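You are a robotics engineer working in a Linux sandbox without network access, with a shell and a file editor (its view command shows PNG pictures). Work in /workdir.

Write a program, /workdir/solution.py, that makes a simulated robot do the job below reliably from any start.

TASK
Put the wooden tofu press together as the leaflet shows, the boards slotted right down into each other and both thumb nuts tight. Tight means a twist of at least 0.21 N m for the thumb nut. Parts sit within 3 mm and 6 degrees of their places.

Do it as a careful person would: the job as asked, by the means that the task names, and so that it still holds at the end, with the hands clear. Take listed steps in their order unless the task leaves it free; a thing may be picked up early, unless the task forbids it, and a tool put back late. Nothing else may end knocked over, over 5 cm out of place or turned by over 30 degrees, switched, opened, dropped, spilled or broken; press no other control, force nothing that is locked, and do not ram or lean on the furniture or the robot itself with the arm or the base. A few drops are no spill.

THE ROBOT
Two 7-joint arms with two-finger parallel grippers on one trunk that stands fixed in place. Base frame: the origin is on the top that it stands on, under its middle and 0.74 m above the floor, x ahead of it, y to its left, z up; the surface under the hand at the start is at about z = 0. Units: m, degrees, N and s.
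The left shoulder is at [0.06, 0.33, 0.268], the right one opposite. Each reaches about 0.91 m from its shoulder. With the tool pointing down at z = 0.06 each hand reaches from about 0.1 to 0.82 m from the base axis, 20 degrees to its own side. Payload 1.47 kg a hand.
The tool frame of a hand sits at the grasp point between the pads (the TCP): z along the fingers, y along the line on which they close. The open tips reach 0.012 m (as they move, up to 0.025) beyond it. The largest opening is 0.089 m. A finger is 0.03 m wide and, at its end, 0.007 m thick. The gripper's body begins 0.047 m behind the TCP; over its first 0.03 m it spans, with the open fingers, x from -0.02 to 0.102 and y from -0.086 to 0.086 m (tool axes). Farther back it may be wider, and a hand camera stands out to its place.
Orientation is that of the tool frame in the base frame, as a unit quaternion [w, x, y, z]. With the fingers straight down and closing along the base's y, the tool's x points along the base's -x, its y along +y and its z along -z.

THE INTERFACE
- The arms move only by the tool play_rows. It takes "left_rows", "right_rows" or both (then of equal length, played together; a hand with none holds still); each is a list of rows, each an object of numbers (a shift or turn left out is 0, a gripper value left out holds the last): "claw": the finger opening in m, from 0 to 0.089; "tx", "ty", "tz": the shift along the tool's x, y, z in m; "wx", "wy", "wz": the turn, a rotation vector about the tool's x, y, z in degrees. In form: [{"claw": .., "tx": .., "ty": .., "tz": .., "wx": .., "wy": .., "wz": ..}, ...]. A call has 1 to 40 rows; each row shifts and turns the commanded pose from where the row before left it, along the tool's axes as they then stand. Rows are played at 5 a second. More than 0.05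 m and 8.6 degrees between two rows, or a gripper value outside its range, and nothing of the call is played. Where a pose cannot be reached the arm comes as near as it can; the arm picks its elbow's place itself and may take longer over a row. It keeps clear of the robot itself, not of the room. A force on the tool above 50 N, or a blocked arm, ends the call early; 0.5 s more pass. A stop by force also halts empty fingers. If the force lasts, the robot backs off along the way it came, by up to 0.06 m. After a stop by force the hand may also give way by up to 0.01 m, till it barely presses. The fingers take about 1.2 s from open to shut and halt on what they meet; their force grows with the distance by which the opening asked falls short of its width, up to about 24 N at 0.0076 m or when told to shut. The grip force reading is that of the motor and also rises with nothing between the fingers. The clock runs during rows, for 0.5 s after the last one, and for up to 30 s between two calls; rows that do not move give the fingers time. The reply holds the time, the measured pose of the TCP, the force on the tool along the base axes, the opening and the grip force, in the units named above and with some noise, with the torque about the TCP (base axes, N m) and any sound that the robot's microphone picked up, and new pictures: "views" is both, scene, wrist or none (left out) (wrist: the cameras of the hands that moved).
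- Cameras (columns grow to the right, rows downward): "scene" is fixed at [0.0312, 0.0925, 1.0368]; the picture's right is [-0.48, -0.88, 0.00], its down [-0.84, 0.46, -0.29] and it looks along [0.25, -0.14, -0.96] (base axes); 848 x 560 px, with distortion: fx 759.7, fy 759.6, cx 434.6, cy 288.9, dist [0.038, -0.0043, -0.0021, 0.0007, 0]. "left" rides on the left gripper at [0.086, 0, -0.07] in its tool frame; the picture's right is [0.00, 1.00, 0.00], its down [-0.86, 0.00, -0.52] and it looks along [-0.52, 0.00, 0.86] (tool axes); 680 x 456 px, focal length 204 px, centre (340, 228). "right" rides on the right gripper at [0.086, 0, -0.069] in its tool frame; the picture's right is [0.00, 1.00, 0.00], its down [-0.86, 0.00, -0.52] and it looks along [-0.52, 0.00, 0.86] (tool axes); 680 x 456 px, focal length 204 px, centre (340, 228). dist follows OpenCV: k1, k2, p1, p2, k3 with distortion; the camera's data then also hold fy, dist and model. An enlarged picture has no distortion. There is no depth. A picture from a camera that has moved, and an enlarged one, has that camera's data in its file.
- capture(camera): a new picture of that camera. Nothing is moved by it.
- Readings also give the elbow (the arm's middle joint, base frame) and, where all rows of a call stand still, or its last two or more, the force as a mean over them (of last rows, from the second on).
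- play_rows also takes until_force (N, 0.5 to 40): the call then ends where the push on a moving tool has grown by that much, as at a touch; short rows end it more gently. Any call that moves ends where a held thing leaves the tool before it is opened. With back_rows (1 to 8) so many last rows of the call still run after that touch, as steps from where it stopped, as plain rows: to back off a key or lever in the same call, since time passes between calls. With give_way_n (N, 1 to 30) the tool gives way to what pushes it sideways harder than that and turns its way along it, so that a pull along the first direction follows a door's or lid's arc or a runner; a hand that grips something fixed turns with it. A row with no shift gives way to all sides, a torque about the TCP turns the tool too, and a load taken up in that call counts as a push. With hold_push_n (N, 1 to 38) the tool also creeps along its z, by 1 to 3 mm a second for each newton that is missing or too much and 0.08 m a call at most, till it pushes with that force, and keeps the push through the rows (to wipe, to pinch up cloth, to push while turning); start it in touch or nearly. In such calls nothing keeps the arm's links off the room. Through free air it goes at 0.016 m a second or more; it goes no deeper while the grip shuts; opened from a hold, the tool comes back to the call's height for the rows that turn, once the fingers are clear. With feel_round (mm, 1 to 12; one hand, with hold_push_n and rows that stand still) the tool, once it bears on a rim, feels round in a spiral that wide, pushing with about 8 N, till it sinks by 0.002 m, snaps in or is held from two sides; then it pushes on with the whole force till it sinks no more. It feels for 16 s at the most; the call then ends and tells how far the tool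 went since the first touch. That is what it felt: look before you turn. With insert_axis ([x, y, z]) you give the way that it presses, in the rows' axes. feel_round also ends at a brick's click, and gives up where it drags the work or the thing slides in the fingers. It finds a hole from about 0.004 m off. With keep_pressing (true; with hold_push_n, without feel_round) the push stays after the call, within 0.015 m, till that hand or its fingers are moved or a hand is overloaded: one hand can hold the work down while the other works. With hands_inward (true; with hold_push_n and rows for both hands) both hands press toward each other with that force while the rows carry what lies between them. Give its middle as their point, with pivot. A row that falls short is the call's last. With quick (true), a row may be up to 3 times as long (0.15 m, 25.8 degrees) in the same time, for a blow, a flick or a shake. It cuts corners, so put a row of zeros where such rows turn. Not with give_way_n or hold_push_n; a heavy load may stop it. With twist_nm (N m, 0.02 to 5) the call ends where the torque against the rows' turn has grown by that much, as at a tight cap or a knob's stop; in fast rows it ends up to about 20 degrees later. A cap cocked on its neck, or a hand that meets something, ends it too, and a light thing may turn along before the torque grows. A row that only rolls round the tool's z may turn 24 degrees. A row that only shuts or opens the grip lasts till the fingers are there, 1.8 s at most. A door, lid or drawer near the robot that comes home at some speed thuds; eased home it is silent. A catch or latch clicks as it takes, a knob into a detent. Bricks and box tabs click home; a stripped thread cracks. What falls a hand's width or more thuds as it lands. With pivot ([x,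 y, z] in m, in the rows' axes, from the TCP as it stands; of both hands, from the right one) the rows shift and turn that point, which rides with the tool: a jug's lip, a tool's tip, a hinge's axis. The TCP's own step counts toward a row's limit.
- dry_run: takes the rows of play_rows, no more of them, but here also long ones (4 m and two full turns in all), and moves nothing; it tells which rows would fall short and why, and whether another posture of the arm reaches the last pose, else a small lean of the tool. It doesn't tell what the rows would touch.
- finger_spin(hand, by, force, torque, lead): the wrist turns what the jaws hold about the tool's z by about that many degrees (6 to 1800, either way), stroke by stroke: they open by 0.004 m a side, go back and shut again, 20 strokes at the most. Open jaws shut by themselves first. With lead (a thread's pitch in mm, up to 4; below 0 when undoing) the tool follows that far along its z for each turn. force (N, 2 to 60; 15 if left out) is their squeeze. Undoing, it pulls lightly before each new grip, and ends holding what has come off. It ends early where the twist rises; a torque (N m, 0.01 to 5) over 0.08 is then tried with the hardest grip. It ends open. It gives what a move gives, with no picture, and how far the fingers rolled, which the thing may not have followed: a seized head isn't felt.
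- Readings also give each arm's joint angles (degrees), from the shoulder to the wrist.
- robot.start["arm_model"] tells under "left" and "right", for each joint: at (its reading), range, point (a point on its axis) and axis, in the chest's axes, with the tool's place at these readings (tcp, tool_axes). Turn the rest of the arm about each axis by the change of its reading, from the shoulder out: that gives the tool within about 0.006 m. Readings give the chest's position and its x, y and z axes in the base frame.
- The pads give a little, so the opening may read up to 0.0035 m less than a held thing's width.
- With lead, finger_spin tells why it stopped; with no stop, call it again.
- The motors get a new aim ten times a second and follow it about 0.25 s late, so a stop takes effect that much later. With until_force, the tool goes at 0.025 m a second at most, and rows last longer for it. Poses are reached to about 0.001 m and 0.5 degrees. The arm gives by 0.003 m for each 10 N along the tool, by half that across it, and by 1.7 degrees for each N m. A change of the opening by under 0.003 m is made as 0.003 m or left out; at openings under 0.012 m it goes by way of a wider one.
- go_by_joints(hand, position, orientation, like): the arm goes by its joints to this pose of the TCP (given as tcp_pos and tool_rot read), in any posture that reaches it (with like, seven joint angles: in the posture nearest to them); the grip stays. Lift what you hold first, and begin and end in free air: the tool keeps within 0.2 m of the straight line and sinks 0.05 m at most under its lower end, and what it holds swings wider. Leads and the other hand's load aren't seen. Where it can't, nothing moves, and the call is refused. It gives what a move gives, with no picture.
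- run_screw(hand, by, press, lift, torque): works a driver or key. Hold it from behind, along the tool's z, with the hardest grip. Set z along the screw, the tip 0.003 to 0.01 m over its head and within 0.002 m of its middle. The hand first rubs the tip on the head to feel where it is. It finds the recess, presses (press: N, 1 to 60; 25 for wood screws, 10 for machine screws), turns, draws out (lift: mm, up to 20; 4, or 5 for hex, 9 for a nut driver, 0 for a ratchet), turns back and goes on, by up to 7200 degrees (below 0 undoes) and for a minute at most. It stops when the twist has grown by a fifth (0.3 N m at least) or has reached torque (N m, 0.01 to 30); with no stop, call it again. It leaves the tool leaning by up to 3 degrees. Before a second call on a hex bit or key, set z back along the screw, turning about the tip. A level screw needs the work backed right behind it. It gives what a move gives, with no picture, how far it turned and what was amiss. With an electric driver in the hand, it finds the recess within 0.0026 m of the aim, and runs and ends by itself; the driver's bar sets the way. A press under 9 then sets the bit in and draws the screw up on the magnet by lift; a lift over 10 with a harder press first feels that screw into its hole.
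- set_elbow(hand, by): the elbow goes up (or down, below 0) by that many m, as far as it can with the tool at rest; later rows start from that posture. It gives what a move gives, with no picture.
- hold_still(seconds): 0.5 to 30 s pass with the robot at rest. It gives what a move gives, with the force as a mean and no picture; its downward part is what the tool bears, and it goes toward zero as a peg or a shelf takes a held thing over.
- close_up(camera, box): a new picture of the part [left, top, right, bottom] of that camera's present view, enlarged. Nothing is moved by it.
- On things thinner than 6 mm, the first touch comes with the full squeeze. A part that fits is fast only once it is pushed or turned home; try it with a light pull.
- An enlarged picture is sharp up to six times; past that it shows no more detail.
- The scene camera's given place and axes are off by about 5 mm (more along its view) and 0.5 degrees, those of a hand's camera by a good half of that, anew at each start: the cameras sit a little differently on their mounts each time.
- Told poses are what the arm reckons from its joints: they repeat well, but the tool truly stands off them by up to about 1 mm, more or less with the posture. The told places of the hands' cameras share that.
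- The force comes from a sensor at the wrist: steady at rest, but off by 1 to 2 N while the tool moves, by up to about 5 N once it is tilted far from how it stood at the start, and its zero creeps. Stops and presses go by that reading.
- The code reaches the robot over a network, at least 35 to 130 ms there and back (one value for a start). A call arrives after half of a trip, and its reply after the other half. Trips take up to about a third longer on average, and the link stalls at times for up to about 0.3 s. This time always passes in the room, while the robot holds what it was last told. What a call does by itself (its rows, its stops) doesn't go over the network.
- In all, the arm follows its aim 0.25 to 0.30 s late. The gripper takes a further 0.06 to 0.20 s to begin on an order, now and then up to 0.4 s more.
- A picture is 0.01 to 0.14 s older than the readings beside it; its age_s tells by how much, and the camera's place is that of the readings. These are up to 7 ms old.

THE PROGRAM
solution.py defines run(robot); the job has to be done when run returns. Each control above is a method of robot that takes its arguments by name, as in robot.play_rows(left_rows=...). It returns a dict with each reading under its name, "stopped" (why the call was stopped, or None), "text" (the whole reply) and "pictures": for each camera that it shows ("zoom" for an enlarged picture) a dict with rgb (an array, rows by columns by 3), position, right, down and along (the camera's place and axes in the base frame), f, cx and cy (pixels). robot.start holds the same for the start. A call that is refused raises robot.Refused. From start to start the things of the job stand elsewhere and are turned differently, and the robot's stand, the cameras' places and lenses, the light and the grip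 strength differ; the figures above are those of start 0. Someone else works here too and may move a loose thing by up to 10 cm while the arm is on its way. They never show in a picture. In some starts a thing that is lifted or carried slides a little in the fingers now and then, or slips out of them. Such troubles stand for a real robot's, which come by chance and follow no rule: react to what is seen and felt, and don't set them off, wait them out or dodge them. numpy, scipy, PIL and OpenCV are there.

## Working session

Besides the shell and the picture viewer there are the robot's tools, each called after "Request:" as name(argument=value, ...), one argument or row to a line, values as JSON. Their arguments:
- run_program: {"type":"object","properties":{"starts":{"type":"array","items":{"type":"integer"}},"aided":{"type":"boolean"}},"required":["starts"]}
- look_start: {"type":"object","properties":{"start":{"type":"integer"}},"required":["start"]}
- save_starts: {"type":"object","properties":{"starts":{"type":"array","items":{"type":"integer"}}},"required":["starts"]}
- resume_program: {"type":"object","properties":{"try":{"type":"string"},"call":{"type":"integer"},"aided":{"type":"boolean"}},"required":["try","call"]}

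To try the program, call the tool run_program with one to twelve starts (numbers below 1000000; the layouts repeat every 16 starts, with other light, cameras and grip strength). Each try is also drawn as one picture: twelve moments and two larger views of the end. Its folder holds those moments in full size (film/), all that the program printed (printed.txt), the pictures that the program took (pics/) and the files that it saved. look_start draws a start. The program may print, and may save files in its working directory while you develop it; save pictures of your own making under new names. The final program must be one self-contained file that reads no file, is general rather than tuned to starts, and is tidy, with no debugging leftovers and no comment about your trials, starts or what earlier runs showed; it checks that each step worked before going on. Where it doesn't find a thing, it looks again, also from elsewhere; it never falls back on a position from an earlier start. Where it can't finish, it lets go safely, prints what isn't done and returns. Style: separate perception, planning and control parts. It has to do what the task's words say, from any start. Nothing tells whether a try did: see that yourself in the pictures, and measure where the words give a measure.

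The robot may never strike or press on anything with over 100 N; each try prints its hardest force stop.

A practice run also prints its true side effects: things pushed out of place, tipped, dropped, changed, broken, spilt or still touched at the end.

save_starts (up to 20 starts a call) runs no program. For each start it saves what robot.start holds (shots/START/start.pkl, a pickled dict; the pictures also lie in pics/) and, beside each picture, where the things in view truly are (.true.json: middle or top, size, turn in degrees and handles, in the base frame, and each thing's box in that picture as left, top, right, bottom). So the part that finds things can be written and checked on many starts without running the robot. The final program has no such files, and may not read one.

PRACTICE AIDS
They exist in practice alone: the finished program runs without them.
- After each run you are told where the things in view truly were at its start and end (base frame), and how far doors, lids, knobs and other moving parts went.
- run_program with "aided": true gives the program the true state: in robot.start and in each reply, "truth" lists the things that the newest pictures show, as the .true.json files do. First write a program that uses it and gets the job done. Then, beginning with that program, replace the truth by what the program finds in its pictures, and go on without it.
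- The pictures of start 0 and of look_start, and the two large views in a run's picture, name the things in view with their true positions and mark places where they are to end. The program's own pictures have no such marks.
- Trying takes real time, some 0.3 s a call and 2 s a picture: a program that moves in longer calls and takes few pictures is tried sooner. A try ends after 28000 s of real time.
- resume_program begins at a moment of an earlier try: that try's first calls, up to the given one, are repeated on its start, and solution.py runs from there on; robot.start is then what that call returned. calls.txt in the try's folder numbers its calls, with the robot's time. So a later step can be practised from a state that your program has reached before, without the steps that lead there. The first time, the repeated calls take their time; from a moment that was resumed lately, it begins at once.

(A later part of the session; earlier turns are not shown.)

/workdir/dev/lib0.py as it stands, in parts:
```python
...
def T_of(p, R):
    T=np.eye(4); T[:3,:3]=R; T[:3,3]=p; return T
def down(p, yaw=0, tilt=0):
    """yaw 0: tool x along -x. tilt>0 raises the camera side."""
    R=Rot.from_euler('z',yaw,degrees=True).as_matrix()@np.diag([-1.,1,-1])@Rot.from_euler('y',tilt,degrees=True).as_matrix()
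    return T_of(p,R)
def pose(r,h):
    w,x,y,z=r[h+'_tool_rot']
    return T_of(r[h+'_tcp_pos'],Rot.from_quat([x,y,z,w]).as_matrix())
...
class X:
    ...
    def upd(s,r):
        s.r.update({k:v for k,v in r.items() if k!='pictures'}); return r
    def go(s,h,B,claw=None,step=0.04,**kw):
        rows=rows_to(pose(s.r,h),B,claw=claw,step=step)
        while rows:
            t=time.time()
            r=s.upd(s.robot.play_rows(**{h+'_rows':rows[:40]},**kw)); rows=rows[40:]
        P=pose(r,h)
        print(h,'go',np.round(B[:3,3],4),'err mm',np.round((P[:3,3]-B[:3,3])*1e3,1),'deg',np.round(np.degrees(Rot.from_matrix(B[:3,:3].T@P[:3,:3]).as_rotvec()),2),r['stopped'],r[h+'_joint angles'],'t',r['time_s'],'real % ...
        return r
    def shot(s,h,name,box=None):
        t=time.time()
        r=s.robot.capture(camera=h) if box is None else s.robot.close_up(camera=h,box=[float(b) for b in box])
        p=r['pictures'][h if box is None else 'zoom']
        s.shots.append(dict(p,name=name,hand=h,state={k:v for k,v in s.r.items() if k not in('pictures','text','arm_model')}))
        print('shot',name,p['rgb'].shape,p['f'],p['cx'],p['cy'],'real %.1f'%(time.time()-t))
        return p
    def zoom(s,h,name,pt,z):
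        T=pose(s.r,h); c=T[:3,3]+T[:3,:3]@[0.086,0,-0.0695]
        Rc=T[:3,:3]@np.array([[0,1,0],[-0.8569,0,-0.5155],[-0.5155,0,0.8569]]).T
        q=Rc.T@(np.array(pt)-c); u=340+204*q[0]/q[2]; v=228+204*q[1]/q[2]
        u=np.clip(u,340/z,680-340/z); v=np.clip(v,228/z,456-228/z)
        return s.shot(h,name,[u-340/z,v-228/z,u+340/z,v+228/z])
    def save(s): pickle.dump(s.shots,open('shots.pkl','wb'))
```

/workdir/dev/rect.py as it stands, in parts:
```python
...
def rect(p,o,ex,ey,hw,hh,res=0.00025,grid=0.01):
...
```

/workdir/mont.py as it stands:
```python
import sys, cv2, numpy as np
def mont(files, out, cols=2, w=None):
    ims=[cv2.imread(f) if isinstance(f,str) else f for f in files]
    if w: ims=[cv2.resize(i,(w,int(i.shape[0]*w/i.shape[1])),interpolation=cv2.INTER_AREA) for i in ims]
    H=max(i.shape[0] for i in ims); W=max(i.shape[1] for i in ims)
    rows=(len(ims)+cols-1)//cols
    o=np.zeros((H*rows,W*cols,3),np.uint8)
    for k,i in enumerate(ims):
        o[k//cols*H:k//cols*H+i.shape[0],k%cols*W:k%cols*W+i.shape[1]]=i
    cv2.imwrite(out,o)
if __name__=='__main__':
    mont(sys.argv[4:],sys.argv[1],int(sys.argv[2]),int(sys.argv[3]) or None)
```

View /workdir/pics/a.png

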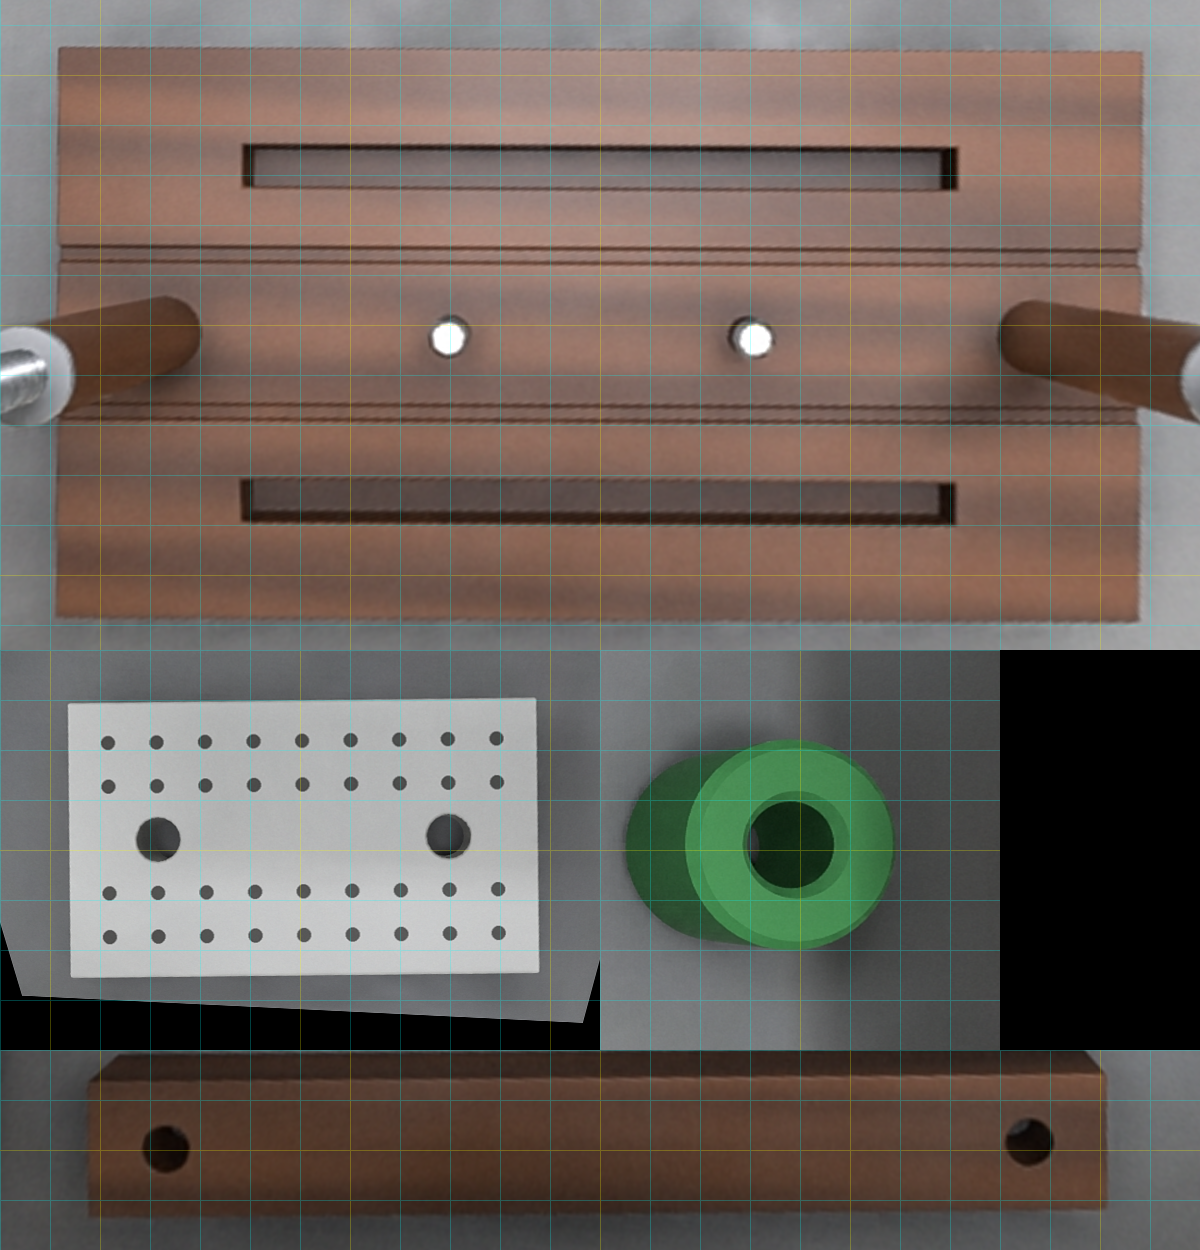

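```bash
cd /workdir; cat >> dev/lib0.py <<'EOF'

def _rot(axis, ang):
    K=np.array([[0,-axis[2],axis[1]],[axis[2],0,-axis[0]],[-axis[1],axis[0],0]])
    return np.eye(3)+np.sin(ang)[:,None,None]*K+(1-np.cos(ang))[:,None,None]*(K@K)
class Chain:
    def __init__(s,m):
        s.at=np.radians(m['at']); s.lim=np.radians(m['range'])
        s.p=np.array(m['point'])+[0,0,.268]; s.a=np.array(m['axis']); s.a/=np.linalg.norm(s.a,axis=1)[:,None]
        s.tcp=np.array(m['tcp'])+[0,0,.268]; s.R=Rot.from_matrix(np.array(m['tool_axes']).T).as_matrix()
    def fk(s,q):
        R=np.tile(np.eye(3),(len(q),1,1)); t=np.zeros((len(q),3)); P=[];A=[]
        for i in range(7):
            P.append(R@s.p[i]+t); A.append(R@s.a[i])
            R=R@_rot(s.a[i],q[:,i]-s.at[i]); t=P[-1]-R@s.p[i]
        return R@s.R,R@s.tcp+t,np.stack(P,1),np.stack(A,1)
    def ik(s,T):
        az=np.arctan2(*(T[:3,3]-s.p[0])[1::-1])*s.a[0][2]
        q=np.array([[az+d,-.3,-d,2.1,e,1.2,w] for d in(-.8,0,.8) for w in(-2.4,-.8,.8,2.4) for e in (0,-1.5,1.5)])
        for it in range(80):
            R,t,P,A=s.fk(q); J=np.concatenate([np.cross(A,t[:,None]-P),A*.3],2).transpose(0,2,1)
            e=np.c_[T[:3,3]-t,.3*Rot.from_matrix(T[:3,:3]@R.transpose(0,2,1)).as_rotvec()]
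            g=-q*np.array([0,0,.1,0,.1,0,0])*(it<60)
            d=(J.transpose(0,2,1)@np.linalg.solve(J@J.transpose(0,2,1)+1e-4*np.eye(6),(e-(J@g[...,None])[...,0])[...,None]))[...,0]+g
            q=np.clip(q+d/np.maximum(1,np.abs(d).max(1)/.3)[:,None],s.lim[:,0]+.1,s.lim[:,1]-.1)
        ok=np.linalg.norm(e,axis=1)<1e-3
        if not ok.any(): return None
        c=np.where(ok,np.abs(q[:,2])+np.abs(q[:,4])*.5+.1*np.abs(q[:,6]),99)
        return np.degrees(q[np.argmin(c)])
def _jump(s,h,B):
    q=Chain(s.robot.start['arm_model'][h]).ik(B) if not hasattr(s,'model') else Chain(s.model[h]).ik(B)
    x,y,z,w=Rot.from_matrix(B[:3,:3]).as_quat(); t=time.time(); q0=s.r[h+'_joint angles']; t0=s.r['time_s']
    try:
        r=s.upd(s.robot.go_by_joints(hand=h,position=[float(v) for v in B[:3,3]],orientation=[float(v) for v in(w,x,y,z)],**({} if q is None else dict(like=[float(v) for v in q]))))
    except s.robot.Refused as e:
        print('REFUSED',h,np.round(B[:3,3],3),q,e); return None
    P=pose(r,h)
    print(h,'jump',np.round(B[:3,3],3),'err',np.round((P[:3,3]-B[:3,3])*1e3,1),np.round(np.degrees(Rot.from_matrix(B[:3,:3].T@P[:3,:3]).as_rotvec()),2),r['stopped'],'dq',None if q is None else np.round(np.abs(q-r[h+'_joint angles']).max(),1),'moved',np.round(np.abs(np.array(q0)-r[h+'_joint angles']).max()),'dt %.1f'%(r['time_s']-t0),'real %.1f'%(time.time()-t))
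    return r
X.jump=_jump
def _claw(s,h,w): return s.upd(s.robot.play_rows(**{h+'_rows':[dict(claw=w)]}))
X.claw=_claw
def _szoom(s,name,pt,z):
    p=s.robot.start['pictures']['scene']
    q=(np.asarray(pt)-p['position'])@np.array([p['right'],p['down'],p['along']]).T
    u,v=p['cx']+p['f']*q[0]/q[2],p['cy']+p['f']*q[1]/q[2]
    u=np.clip(u,424/z,848-424/z); v=np.clip(v,280/z,560-280/z)
    return s.shot('scene',name,[u-424/z,v-280/z,u+424/z,v+280/z])
X.szoom=_szoom
EOF
cat dev/lib0.py - > solution.py <<'EOF'
def run(robot):
    x=X(robot)
    h='right'
    r=x.jump('left',down([0.30,0.5,0.35],20)); print(r['text'])
    # tool horizontal, pointing +y
    P=np.array([0.25,0.08,0.25])
    for name,R in dict(yz=np.array([[0,0,-1.],[-1,0,0],[0,1,0]]).T, xz=np.array([[-1.,0,0],[0,0,1],[0,1,0]]).T).items():
        assert np.linalg.det(R)>0
        x.jump(h,T_of(P,R))
        for w in (0.089,0.057,0.02,0.0):
            r=x.claw(h,w); print(w,r['right_gripper_width'],r['time_s'])
            x.szoom(name+str(w),P-[0,0.08,0],2.5)
        x.claw(h,0.089)
    x.jump(h,down([0.33,-0.1,0.3],0))
    x.jump(h,down([0.39,-0.17,0.3],-90))
    x.jump(h,down([0.39,-0.15,0.13],-94))
    x.zoom(h,'long0',[0.402,-0.17,0.04],2)
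    x.jump(h,down([0.40,-0.17,0.13],-4))
    x.zoom(h,'long1',[0.402,-0.17,0.04],2.5)
    x.jump(h,down([0.36,-0.32,0.13],-10))
    x.zoom(h,'short0',[0.36,-0.323,0.04],2.5)
    x.jump(h,down([0.36,-0.30,0.11],-70))
    x.zoom(h,'short1',[0.36,-0.323,0.04],2.5)
    x.jump(h,down([0.33,-0.2,0.2],-30))
    x.jump(h,down([0.24,-0.16,0.06],0))
    x.zoom(h,'nut',[0.212,-0.161,0.01],6)
    x.jump(h,down([0.24,-0.16,0.2],0))
    x.jump(h,down([0.25,-0.078,0.17],0))
    x.zoom(h,'post',[0.249,-0.076,0.12],5)
    x.save()
EOF
```

```text
(no output)
```

Request:
run_program(
  starts=[0],
)

```text
start 0: the program ran to its end; ended at 49 s after 37 calls; force stops 0; side effects: none; picture: runs/005_start0/film.png
truly, at the start (base frame, m): tofu press base middle [0.266, 0.01, 0.067], turned 79.0 degrees; drain plate middle [0.169, 0.215, 0.006], turned -87.0 degrees; long side board middle [0.403, -0.149, 0.04], turned 176.0 degrees; short end board middle [0.352, -0.304, 0.035], turned -156.0 degrees; long side board middle [0.4, -0.191, 0.04], turned 176.0 degrees; short end board middle [0.369, -0.342, 0.035], turned -156.0 degrees; wooden plunger middle [0.423, 0.221, 0.029], turned -93.0 degrees; press bar middle [0.451, -0.002, 0.007], turned 95.0 degrees; rubber buffer middle [0.342, 0.241, 0.008], turned 53.0 degrees; rubber buffer middle [0.212, 0.302, 0.008], turned 35.0 degrees; thumb nut middle [0.212, -0.161, 0.009], turned 72.0 degrees; thumb nut middle [0.147, -0.216, 0.009], turned 69.0 degrees; iron pot prong middle [0.345, 0.425, 0.044], turned -180.0 degrees; iron pot prong middle [0.345, 0.465, 0.044], turned -180.0 degrees; leaflet middle [0.606, 0.021, 0.133], turned -91.0 degrees; long board rack middle [0.402, -0.17, 0.01],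 turned -94.0 degrees
truly, at the end (base frame, m): tofu press base middle [0.256, 0.008, 0.067], turned 74.0 degrees; drain plate middle [0.169, 0.215, 0.006], turned -87.0 degrees; long side board middle [0.403, -0.149, 0.04], turned 176.0 degrees; short end board middle [0.352, -0.304, 0.035], turned -156.0 degrees; long side board middle [0.4, -0.191, 0.04], turned 176.0 degrees; short end board middle [0.369, -0.342, 0.035], turned -156.0 degrees; wooden plunger middle [0.423, 0.221, 0.029], turned -93.0 degrees; press bar middle [0.451, -0.002, 0.007], turned 95.0 degrees; rubber buffer middle [0.342, 0.241, 0.008], turned 53.0 degrees; rubber buffer middle [0.212, 0.302, 0.008], turned 35.0 degrees; thumb nut middle [0.212, -0.161, 0.009], turned 72.0 degrees; thumb nut middle [0.147, -0.216, 0.009], turned 69.0 degrees; long board rack middle [0.402, -0.17, 0.01], turned -94.0 degrees; iron pot prong middle [0.345, 0.505, 0.044], turned -180.0 degrees; iron pot prong middle [0.345, 0.465, 0.044], turned -180.0 degrees; iron pot prong middle [0.345, 0.545, 0.044], turned -180.0 degrees
: [0.0, -0.1, -0.1]
right_wrist_torque: [0.01, 0.0, 0.0]
right_gripper_width: 0.0888
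right_gripper_force: 0.1
right_joint angles: [49.7, -16.5, -11.4, 112.7, -3.3, 83.5, -141.0]
right_elbow: [0.0459, -0.3629, 0.564]
chest position: [0.0, 0.0002, 0.268]
chest axes: [[1.0, 0.0, 0.0], [0.0, 1.0, 0.0], [0.0, 0.0, 1.0]]
right jump [0.25 0.08 0.25] err [ 0.   0.4 -0.2] [0. 0. 0.] None dq 1.1 moved 164.0 dt 4.0 real 1.2
0.089 0.0888 11.9
shot yz0.089 (565, 848, 3) 1902.7 481.3 275.6 real 0.7
0.057 0.057 13.5
shot yz0.057 (565, 848, 3) 1902.7 481.3 275.6 real 0.8
0.02 0.02 14.9
shot yz0.02 (565, 848, 3) 1902.7 481.3 275.6 real 0.6
0.0 0.0 16.2
shot yz0.0 (565, 848, 3) 1902.7 481.3 275.6 real 0.5
right jump [0.25 0.08 0.25] err [-0.1  0.2  0.1] [-0.16  0.    0.  ] None dq 2.2 moved 90.0 dt 2.6 real 0.6
0.089 0.0888 21.6
shot xz0.089 (565, 848, 3) 1902.7 481.3 275.6 real 0.7
0.057 0.057 22.9
shot xz0.057 (565, 848, 3) 1902.7 481.3 275.6 real 0.6
0.02 0.02 24.4
shot xz0.02 (565, 848, 3) 1902.7 481.3 275.6 real 0.6
0.0 0.0 25.7
shot xz0.0 (565, 848, 3) 1902.7 481.3 275.6 real 0.6
right jump [ 0.33 -0.1   0.3 ] err [-0.1  0.1  0.2] [0.11 0.11 0.  ] None dq 0.7 moved 252.0 dt 5.8 real 1.4
right jump [ 0.39 -0.17  0.3 ] err [ 0.4  0.1 -0.3] [0.24 0.24 0.08] None dq 0.9 moved 75.0 dt 2.3 real 0.7
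right jump [ 0.39 -0.15  0.13] err [-0.6  0.  -0.4] [-0.01 -0.16 -0.11] None dq 3.6 moved 30.0 dt 1.4 real 0.3
shot long0 (456, 680, 3) 407.2 310.2 211.2 real 0.4
right jump [ 0.4  -0.17  0.13] err [-0.3  0.1 -0.2] [-0.23  0.01  0.01] None dq 0.2 moved 93.0 dt 2.7 real 0.6
shot long1 (456, 680, 3) 509.0 340.8 246.0 real 0.6
right jump [ 0.36 -0.32  0.13] err [ 0.  -0.1 -0.3] [0.01 0.11 0.1 ] None dq 0.1 moved 23.0 dt 1.5 real 0.3
shot short0 (456, 680, 3) 509.0 348.0 250.0 real 0.3
right jump [ 0.36 -0.3   0.11] err [-0.2  0.3  0.4] [ 0.32  0.06 -0.11] None dq 0.9 moved 64.0 dt 2.2 real 0.5
shot short1 (456, 680, 3) 509.0 361.5 168.8 real 0.4
right jump [ 0.33 -0.2   0.2 ] err [0.3 0.3 0.4] [-0.22  0.06  0.02] None dq 0.7 moved 20.0 dt 1.3 real 0.3
right jump [ 0.24 -0.16  0.06] err [ 0.1 -0.7 -0.1] [-0.11  0.    0.34] None dq 1.1 moved 29.0 dt 1.4 real 0.4
shot nut (456, 680, 3) 1221.6 345.1 338.4 real 0.5
right jump [ 0.24 -0.16  0.2 ] err [-0.2 -0.3  0.3] [-0.11 -0.11 -0.11] None dq 1.4 moved 35.0 dt 1.6 real 0.4
right jump [ 0.25  -0.078  0.17 ] err [-0.1  0.2  0. ] [ 0.23  0.   -0.11] None dq 0.2 moved 20.0 dt 1.2 real 0.3
shot post (456, 680, 3) 1018.0 326.0 149.0 real 0.4
```

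```bash
cd /workdir; cat > dev/t.py <<'EOF'
import sys; sys.path.insert(0,'dev')
from rect import *
S={s['name']:s for s in pickle.load(open('runs/005_start0/shots.pkl','rb'))}
P=np.array([0.25,0.08,0.25])
ims=[rect(S[n],P-[0,0.1,0],[0,1,0],[-1,0,0],0.14,0.11,0.0004) for n in ['yz0.089','yz0.057','yz0.02','xz0.02']]
mont(ims,'pics/a.png',2)
g=lambda n:S[n]['rgb'][...,::-1]
mont([g(n) for n in ['long0','long1','short0','short1','nut','post']],'pics/b.png',2)
EOF
python3 dev/t.py; head -20 runs/005*/printed.txt | grep allow
```

```text
(no output)
```

View /workdir/pics/a.png

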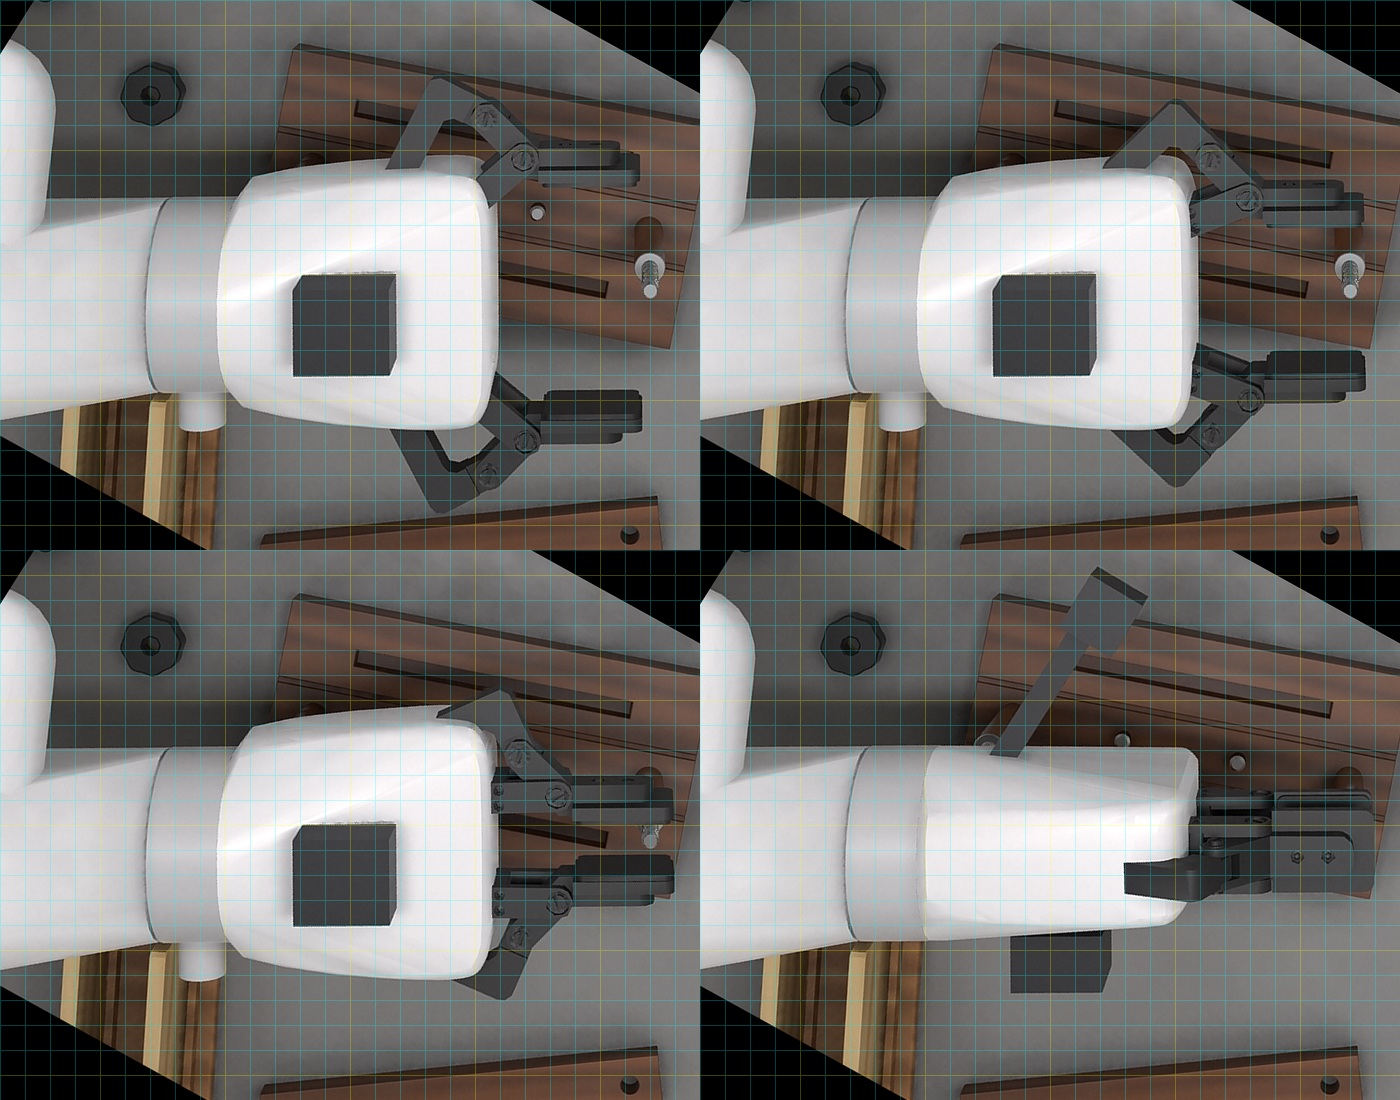

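View /workdir/pics/b.png

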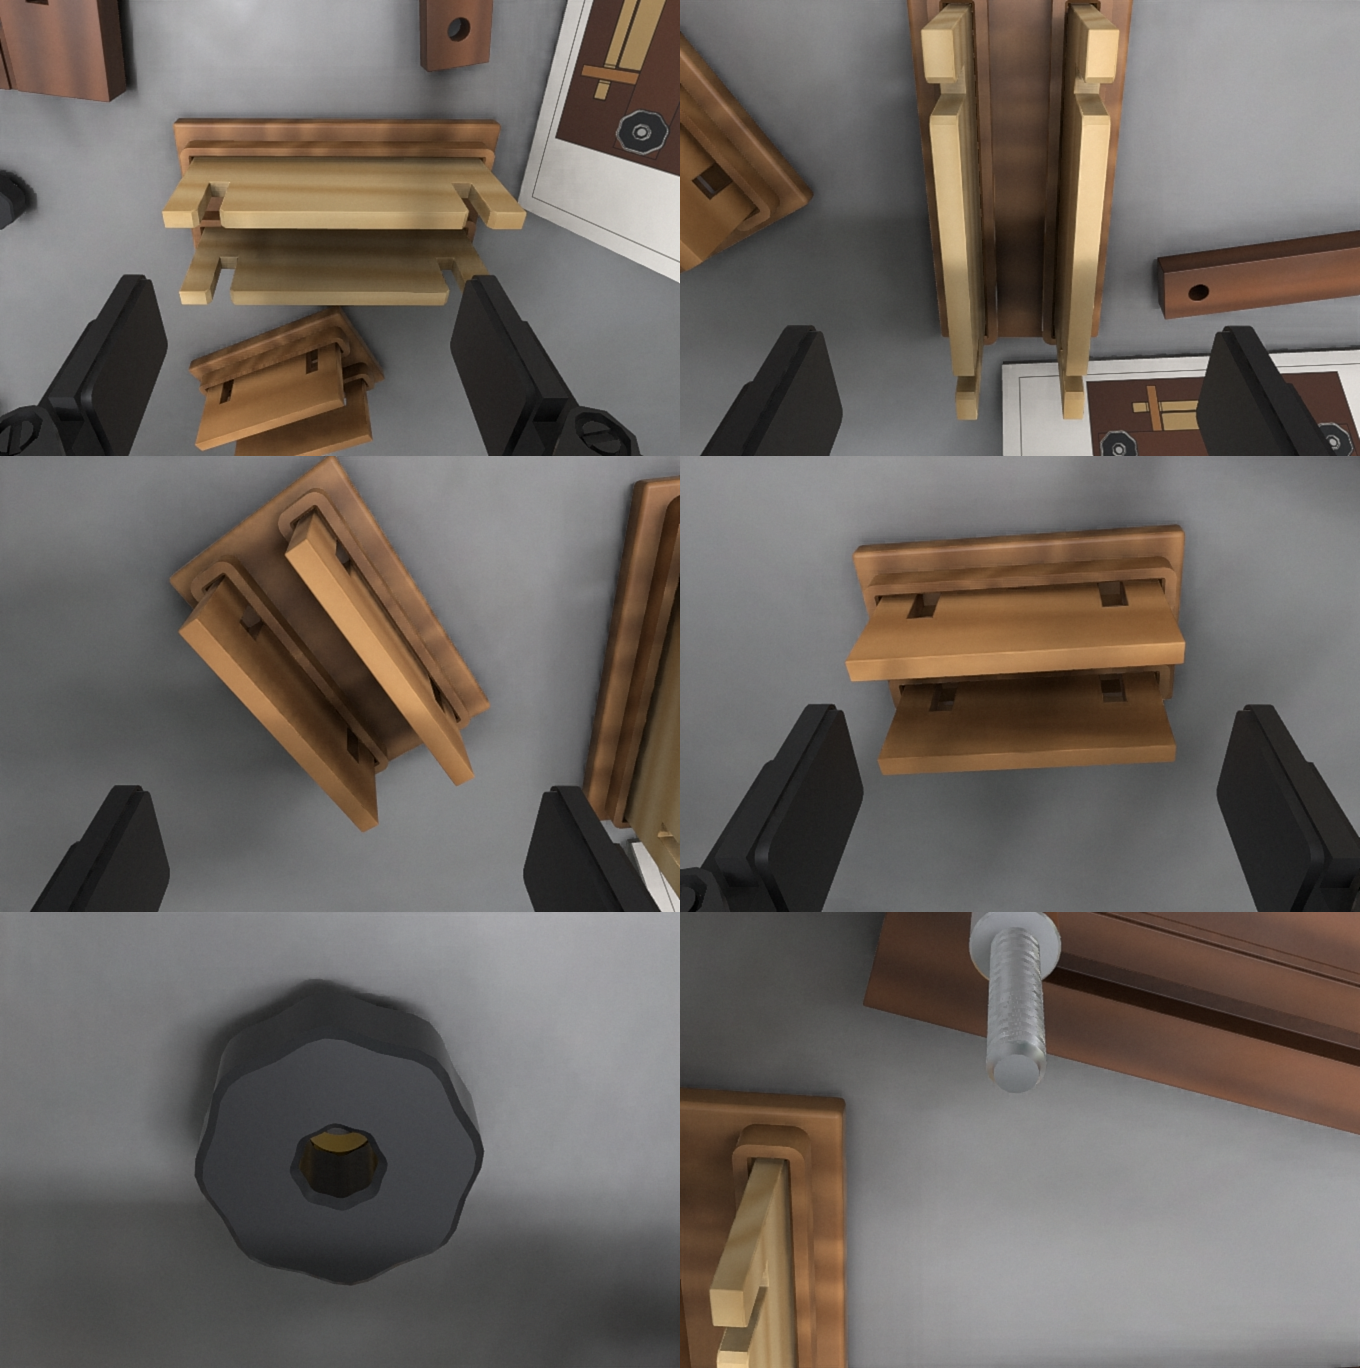

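```bash
cd /workdir; cat dev/lib0.py - > solution.py <<'EOF'
def run(robot):
    x=X(robot)
    tr={t['name']:t for t in robot.start['truth']}
    B=np.array(tr['tofu press base']['centre']); B[2]=0.04
    park={'left':down([0.30,0.47,0.38],20),'right':down([0.33,-0.36,0.38],-15)}
    for h in park:
        P=pose(x.r,h).copy(); P[2,3]=0.36; x.go(h,P)
    for h,s in (('left',-1),('right',1)):
        x.jump('left',park['left']) if h=='right' else x.jump('right',park['right'])
        for k,(dx,dy,z,yaw,tilt) in enumerate([(0.03,0,0.22,0,0),(0.03,0,0.22,-50*s,0),(0.03,0,0.22,-100*s,0),(0.03,0,0.22,-140*s,0),(0.03,0,0.22,-180*s,0),(0.0,-0.08*s,0.3,-90*s,0),(0.0,0,0.2,-10*s,25),(0.03,0.06*s,0.3,-10*s,10)]):
            if x.jump(h,down([B[0]+dx,B[1]+dy,z],yaw,tilt)) is None: continue
            x.zoom(h,'base',B,1.7 if z<0.25 else 2.4)
            if k in(2,3,5): x.shot(h,'fing',[170,190,510,418])
        x.jump(h,park[h])
    x.save()
    pickle.dump(robot.start['truth'],open('truth.pkl','wb'))
    import os,sys; sys.stdout.flush(); open('log.txt','w')
EOF
sed -i "s/^    print(h,'jump'/    if r['stopped']: print(h,'jump'/; s/^        print('shot'.*//; s/^        print(h,'go'/        if r['stopped']: print(h,'go'/" solution.py
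```

```text
(no output)
```

Request:
run_program(
  starts=[0,3,5,7,12,14],
  aided=true,
)

```text
start 0: the program ran to its end; ended at 46 s after 44 calls; force stops 0; side effects: none; picture: runs/006_start0/film.png
truly, at the start (base frame, m): tofu press base middle [0.266, 0.01, 0.067], turned 79.0 degrees; drain plate middle [0.169, 0.215, 0.006], turned -87.0 degrees; long side board middle [0.403, -0.149, 0.04], turned 176.0 degrees; short end board middle [0.352, -0.304, 0.035], turned -156.0 degrees; long side board middle [0.4, -0.191, 0.04], turned 176.0 degrees; short end board middle [0.369, -0.342, 0.035], turned -156.0 degrees; wooden plunger middle [0.423, 0.221, 0.029], turned -93.0 degrees; press bar middle [0.451, -0.002, 0.007], turned 95.0 degrees; rubber buffer middle [0.342, 0.241, 0.008], turned 53.0 degrees; rubber buffer middle [0.212, 0.302, 0.008], turned 35.0 degrees; thumb nut middle [0.212, -0.161, 0.009], turned 72.0 degrees; thumb nut middle [0.147, -0.216, 0.009], turned 69.0 degrees; iron pot prong middle [0.345, 0.425, 0.044], turned -180.0 degrees; iron pot prong middle [0.345, 0.465, 0.044], turned -180.0 degrees; leaflet middle [0.606, 0.021, 0.133], turned -91.0 degrees; long board rack middle [0.402, -0.17, 0.01], turned -94.0 degrees
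truly, at the end (base frame, m): tofu press base middle [0.266, 0.01, 0.067], turned 79.0 degrees; drain plate middle [0.169, 0.215, 0.006], turned -87.0 degrees; long side board middle [0.403, -0.149, 0.04], turned 176.0 degrees; short end board middle [0.352, -0.304, 0.035], turned -156.0 degrees; long side board middle [0.4, -0.191, 0.04], turned 176.0 degrees; short end board middle [0.369, -0.342, 0.035], turned -156.0 degrees; wooden plunger middle [0.423, 0.221, 0.029], turned -93.0 degrees; press bar middle [0.451, -0.002, 0.007], turned 95.0 degrees; rubber buffer middle [0.342, 0.241, 0.008], turned 53.0 degrees; rubber buffer middle [0.212, 0.302, 0.008], turned 35.0 degrees; thumb nut middle [0.212, -0.161, 0.009], turned 72.0 degrees; thumb nut middle [0.147, -0.216, 0.009], turned 69.0 degrees; iron pot prong middle [0.345, 0.465, 0.044], turned -180.0 degrees; iron pot prong middle [0.345, 0.505, 0.044], turned -180.0 degrees; iron pot prong middle [0.345, 0.425, 0.044], turned -180.0 degrees; iron pot prong middle [0.345, 0.545, 0.044], turned -180.0 degrees

start 3: the program ran to its end; ended at 46 s after 44 calls; force stops 0; side effects: none; picture: runs/006_start3/film.png
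truly, at the start (base frame, m): tofu press base middle [0.273, 0.028, 0.067], turned -80.0 degrees; drain plate middle [0.069, 0.206, 0.006], turned -75.0 degrees; long side board middle [0.36, -0.144, 0.04], turned -169.0 degrees; short end board middle [0.317, -0.276, 0.035], turned -176.0 degrees; long side board middle [0.368, -0.185, 0.04], turned -169.0 degrees; short end board middle [0.319, -0.318, 0.035], turned -176.0 degrees; wooden plunger middle [0.348, 0.27, 0.029], turned 160.0 degrees; press bar middle [0.408, 0.068, 0.007], turned -86.0 degrees; rubber buffer middle [0.148, 0.046, 0.008], turned 154.0 degrees; rubber buffer middle [0.074, 0.015, 0.008], turned 145.0 degrees; thumb nut middle [0.12, -0.142, 0.009], turned 148.0 degrees; thumb nut middle [0.169, -0.233, 0.009], turned 76.0 degrees; leaflet middle [0.593, 0.036, 0.133], turned -87.0 degrees; iron pot prong middle [0.345, 0.425, 0.044], turned -180.0 degrees; long board rack middle [0.364, -0.165, 0.01], turned -79.0 degrees; iron pot prong middle [0.345, 0.465, 0.044], turned -180.0 degrees
truly, at the end (base frame, m): tofu press base middle [0.273, 0.028, 0.067], turned -80.0 degrees; drain plate middle [0.069, 0.206, 0.006], turned -75.0 degrees; long side board middle [0.36, -0.144, 0.04], turned -169.0 degrees; short end board middle [0.317, -0.276, 0.035], turned -176.0 degrees; long side board middle [0.368, -0.185, 0.04], turned -169.0 degrees; short end board middle [0.319, -0.318, 0.035], turned -176.0 degrees; wooden plunger middle [0.348, 0.27, 0.029], turned 160.0 degrees; press bar middle [0.408, 0.068, 0.007], turned -86.0 degrees; rubber buffer middle [0.148, 0.046, 0.008], turned 154.0 degrees; rubber buffer middle [0.074, 0.015, 0.008], turned 145.0 degrees; thumb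 nut middle [0.12, -0.142, 0.009], turned 148.0 degrees; thumb nut middle [0.169, -0.233, 0.009], turned 76.0 degrees; iron pot prong middle [0.345, 0.465, 0.044], turned -180.0 degrees; iron pot prong middle [0.345, 0.505, 0.044], turned -180.0 degrees; iron pot prong middle [0.345, 0.425, 0.044], turned -180.0 degrees; iron pot prong middle [0.345, 0.545, 0.044], turned -180.0 degrees

start 5: the program ran to its end; ended at 47 s after 44 calls; force stops 0; side effects: none; picture: runs/006_start5/film.png
truly, at the start (base frame, m): tofu press base middle [0.269, 0.006, 0.067], turned -94.0 degrees; drain plate middle [0.254, 0.263, 0.006], turned 7.0 degrees; long side board middle [0.353, -0.154, 0.04], turned 176.0 degrees; short end board middle [0.366, -0.304, 0.035], turned 154.0 degrees; long side board middle [0.35, -0.196, 0.04], turned 176.0 degrees; short end board middle [0.348, -0.342, 0.035], turned 154.0 degrees; wooden plunger middle [0.402, 0.311, 0.029], turned 12.0 degrees; press bar middle [0.388, 0.043, 0.007], turned -86.0 degrees; rubber buffer middle [0.283, 0.195, 0.008], turned -116.0 degrees; thumb nut middle [0.131, -0.165, 0.009], turned -131.0 degrees; thumb nut middle [0.191, -0.145, 0.009], turned 78.0 degrees; leaflet middle [0.566, -0.088, 0.133], turned -94.0 degrees; iron pot prong middle [0.345, 0.425, 0.044], turned -180.0 degrees; long board rack middle [0.351, -0.175, 0.01], turned -94.0 degrees; iron pot prong middle [0.345, 0.465, 0.044], turned -180.0 degrees; iron pot prong middle [0.345, 0.505, 0.044], turned -180.0 degrees
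truly, at the end (base frame, m): tofu press base middle [0.269, 0.006, 0.067], turned -94.0 degrees; drain plate middle [0.254, 0.263, 0.006], turned 7.0 degrees; long side board middle [0.353, -0.154, 0.04], turned 176.0 degrees; short end board middle [0.366, -0.304, 0.035], turned 154.0 degrees; long side board middle [0.35, -0.196, 0.04], turned 176.0 degrees; short end board middle [0.348, -0.342, 0.035], turned 154.0 degrees; wooden plunger middle [0.402, 0.311, 0.029], turned 12.0 degrees; press bar middle [0.388, 0.043, 0.007], turned -86.0 degrees; rubber buffer middle [0.283, 0.195, 0.008], turned -116.0 degrees; rubber buffer middle [0.087, 0.208, 0.008], turned 27.0 degrees; thumb nut middle [0.131, -0.165, 0.009], turned -131.0 degrees; thumb nut middle [0.191, -0.145, 0.009], turned 78.0 degrees; iron pot prong middle [0.345, 0.465, 0.044], turned -180.0 degrees; iron pot prong middle [0.345, 0.505, 0.044], turned -180.0 degrees; iron pot prong middle [0.345, 0.425, 0.044], turned -180.0 degrees; iron pot prong middle [0.345, 0.545, 0.044], turned -180.0 degrees

start 7: the program ran to its end; ended at 47 s after 44 calls; force stops 0; side effects: none; picture: runs/006_start7/film.png
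truly, at the start (base frame, m): tofu press base middle [0.225, 0.046, 0.067], turned -93.0 degrees; drain plate middle [0.207, 0.337, 0.006], turned -52.0 degrees; long side board middle [0.337, -0.161, 0.04], turned -179.0 degrees; short end board middle [0.373, -0.288, 0.035], turned -178.0 degrees; long side board middle [0.337, -0.203, 0.04], turned -179.0 degrees; short end board middle [0.374, -0.33, 0.035], turned -178.0 degrees; wooden plunger middle [0.356, 0.262, 0.029], turned 68.0 degrees; press bar middle [0.37, 0.069, 0.007], turned -84.0 degrees; rubber buffer middle [0.43, 0.025, 0.008], turned 28.0 degrees; rubber buffer middle [0.179, -0.123, 0.008], turned -51.0 degrees; thumb nut middle [0.116, -0.19, 0.009], turned -176.0 degrees; thumb nut middle [0.269, -0.257, 0.009], turned 82.0 degrees; leaflet middle [0.564, -0.017, 0.133], turned -91.0 degrees; long board rack middle [0.337, -0.182, 0.01], turned -89.0 degrees; short board rack middle [0.373, -0.309, 0.01], turned -88.0 degrees; iron pot prong middle [0.345, 0.425, 0.044], turned -180.0 degrees
truly, at the end (base frame, m): tofu press base middle [0.225, 0.046, 0.067], turned -93.0 degrees; drain plate middle [0.207, 0.337, 0.006], turned -52.0 degrees; long side board middle [0.337, -0.161, 0.04], turned -179.0 degrees; short end board middle [0.373, -0.288, 0.035], turned -178.0 degrees; long side board middle [0.337, -0.203, 0.04], turned -179.0 degrees; short end board middle [0.374, -0.33, 0.035], turned -178.0 degrees; wooden plunger middle [0.356, 0.262, 0.029], turned 68.0 degrees; press bar middle [0.37, 0.069, 0.007], turned -84.0 degrees; rubber buffer middle [0.43, 0.025, 0.008], turned 28.0 degrees; rubber buffer middle [0.179, -0.123, 0.008], turned -51.0 degrees; thumb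 nut middle [0.116, -0.19, 0.009], turned -176.0 degrees; thumb nut middle [0.269, -0.257, 0.009], turned 82.0 degrees; iron pot prong middle [0.345, 0.465, 0.044], turned -180.0 degrees; iron pot prong middle [0.345, 0.505, 0.044], turned -180.0 degrees; iron pot prong middle [0.345, 0.425, 0.044], turned -180.0 degrees; iron pot prong middle [0.345, 0.545, 0.044], turned -180.0 degrees

start 12: the program ran to its end; ended at 47 s after 44 calls; force stops 0; side effects: none; picture: runs/006_start12/film.png
truly, at the start (base frame, m): tofu press base middle [0.265, 0.007, 0.067], turned -90.0 degrees; drain plate middle [0.147, 0.171, 0.006], turned 170.0 degrees; long side board middle [0.352, -0.195, 0.04], turned -172.0 degrees; short end board middle [0.293, -0.357, 0.035], turned -172.0 degrees; long side board middle [0.358, -0.236, 0.04], turned -172.0 degrees; short end board middle [0.299, -0.399, 0.035], turned -172.0 degrees; wooden plunger middle [0.469, 0.156, 0.029], turned 170.0 degrees; press bar middle [0.377, -0.039, 0.007], turned 80.0 degrees; rubber buffer middle [0.15, -0.076, 0.008], turned 134.0 degrees; rubber buffer middle [0.442, -0.004, 0.008], turned -3.0 degrees; thumb nut middle [0.229, -0.179, 0.009], turned -126.0 degrees; thumb nut middle [0.177, -0.269, 0.009], turned 115.0 degrees; long board rack middle [0.355, -0.215, 0.01], turned -82.0 degrees; leaflet middle [0.593, -0.126, 0.133], turned -96.0 degrees; iron pot prong middle [0.345, 0.375, 0.044], turned -180.0 degrees; short board rack middle [0.296, -0.378, 0.01], turned -82.0 degrees
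truly, at the end (base frame, m): tofu press base middle [0.265, 0.007, 0.067], turned -90.0 degrees; drain plate middle [0.147, 0.171, 0.006], turned 170.0 degrees; long side board middle [0.352, -0.195, 0.04], turned -172.0 degrees; short end board middle [0.293, -0.357, 0.035], turned -172.0 degrees; long side board middle [0.358, -0.236, 0.04], turned -172.0 degrees; short end board middle [0.299, -0.399, 0.035], turned -172.0 degrees; wooden plunger middle [0.469, 0.156, 0.029], turned 170.0 degrees; press bar middle [0.377, -0.039, 0.007], turned 80.0 degrees; rubber buffer middle [0.15, -0.076, 0.008], turned 134.0 degrees; rubber buffer middle [0.442, -0.004, 0.008], turned -3.0 degrees; thumb nut middle [0.229, -0.179, 0.009], turned -126.0 degrees; thumb nut middle [0.177, -0.269, 0.009], turned 115.0 degrees; iron pot prong middle [0.345, 0.455, 0.044], turned -180.0 degrees; iron pot prong middle [0.345, 0.495, 0.044], turned -180.0 degrees; iron pot prong middle [0.345, 0.415, 0.044], turned -180.0 degrees; iron pot prong middle [0.345, 0.375, 0.044], turned -180.0 degrees

start 14: the program ran to its end; ended at 45 s after 44 calls; force stops 0; side effects: none; picture: runs/006_start14/film.png
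truly, at the start (base frame, m): tofu press base middle [0.255, -0.035, 0.067], turned -90.0 degrees; drain plate middle [0.113, 0.085, 0.006], turned -110.0 degrees; long side board middle [0.327, -0.207, 0.04], turned -172.0 degrees; short end board middle [0.338, -0.342, 0.035], turned -157.0 degrees; long side board middle [0.332, -0.249, 0.04], turned -172.0 degrees; short end board middle [0.354, -0.381, 0.035], turned -157.0 degrees; wooden plunger middle [0.406, 0.172, 0.029], turned -84.0 degrees; press bar middle [0.392, -0.005, 0.007], turned -108.0 degrees; rubber buffer middle [0.223, 0.2, 0.008], turned 175.0 degrees; rubber buffer middle [0.149, -0.022, 0.008], turned -129.0 degrees; thumb nut middle [0.132, -0.153, 0.009], turned -112.0 degrees; long board rack middle [0.33, -0.228, 0.01], turned -82.0 degrees; short board rack middle [0.346, -0.362, 0.01], turned -67.0 degrees; leaflet middle [0.589, -0.016, 0.133], turned -98.0 degrees; iron pot prong middle [0.345, 0.375, 0.044], turned -180.0 degrees; iron pot prong middle [0.345, 0.415, 0.044], turned -180.0 degrees
truly, at the end (base frame, m): tofu press base middle [0.255, -0.035, 0.067], turned -90.0 degrees; drain plate middle [0.113, 0.085, 0.006], turned -110.0 degrees; long side board middle [0.327, -0.207, 0.04], turned -172.0 degrees; short end board middle [0.338, -0.342, 0.035], turned -157.0 degrees; long side board middle [0.332, -0.249, 0.04], turned -172.0 degrees; short end board middle [0.354, -0.381, 0.035], turned -157.0 degrees; wooden plunger middle [0.406, 0.172, 0.029], turned -84.0 degrees; press bar middle [0.392, -0.005, 0.007], turned -108.0 degrees; rubber buffer middle [0.223, 0.2, 0.008], turned 175.0 degrees; rubber buffer middle [0.149, -0.022, 0.008], turned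 -129.0 degrees; thumb nut middle [0.132, -0.153, 0.009], turned -112.0 degrees; iron pot prong middle [0.345, 0.455, 0.044], turned -180.0 degrees; iron pot prong middle [0.345, 0.495, 0.044], turned -180.0 degrees; iron pot prong middle [0.345, 0.415, 0.044], turned -180.0 degrees; iron pot prong middle [0.345, 0.375, 0.044], turned -180.0 degrees; short board rack middle [0.346, -0.362, 0.01], turned -67.0 degrees
```

```bash
ls /workdir/runs
```

```text
002_start2
003_start2
004_start0
005_start0
006_start0
006_start12
006_start14
006_start3
006_start5
006_start7
```

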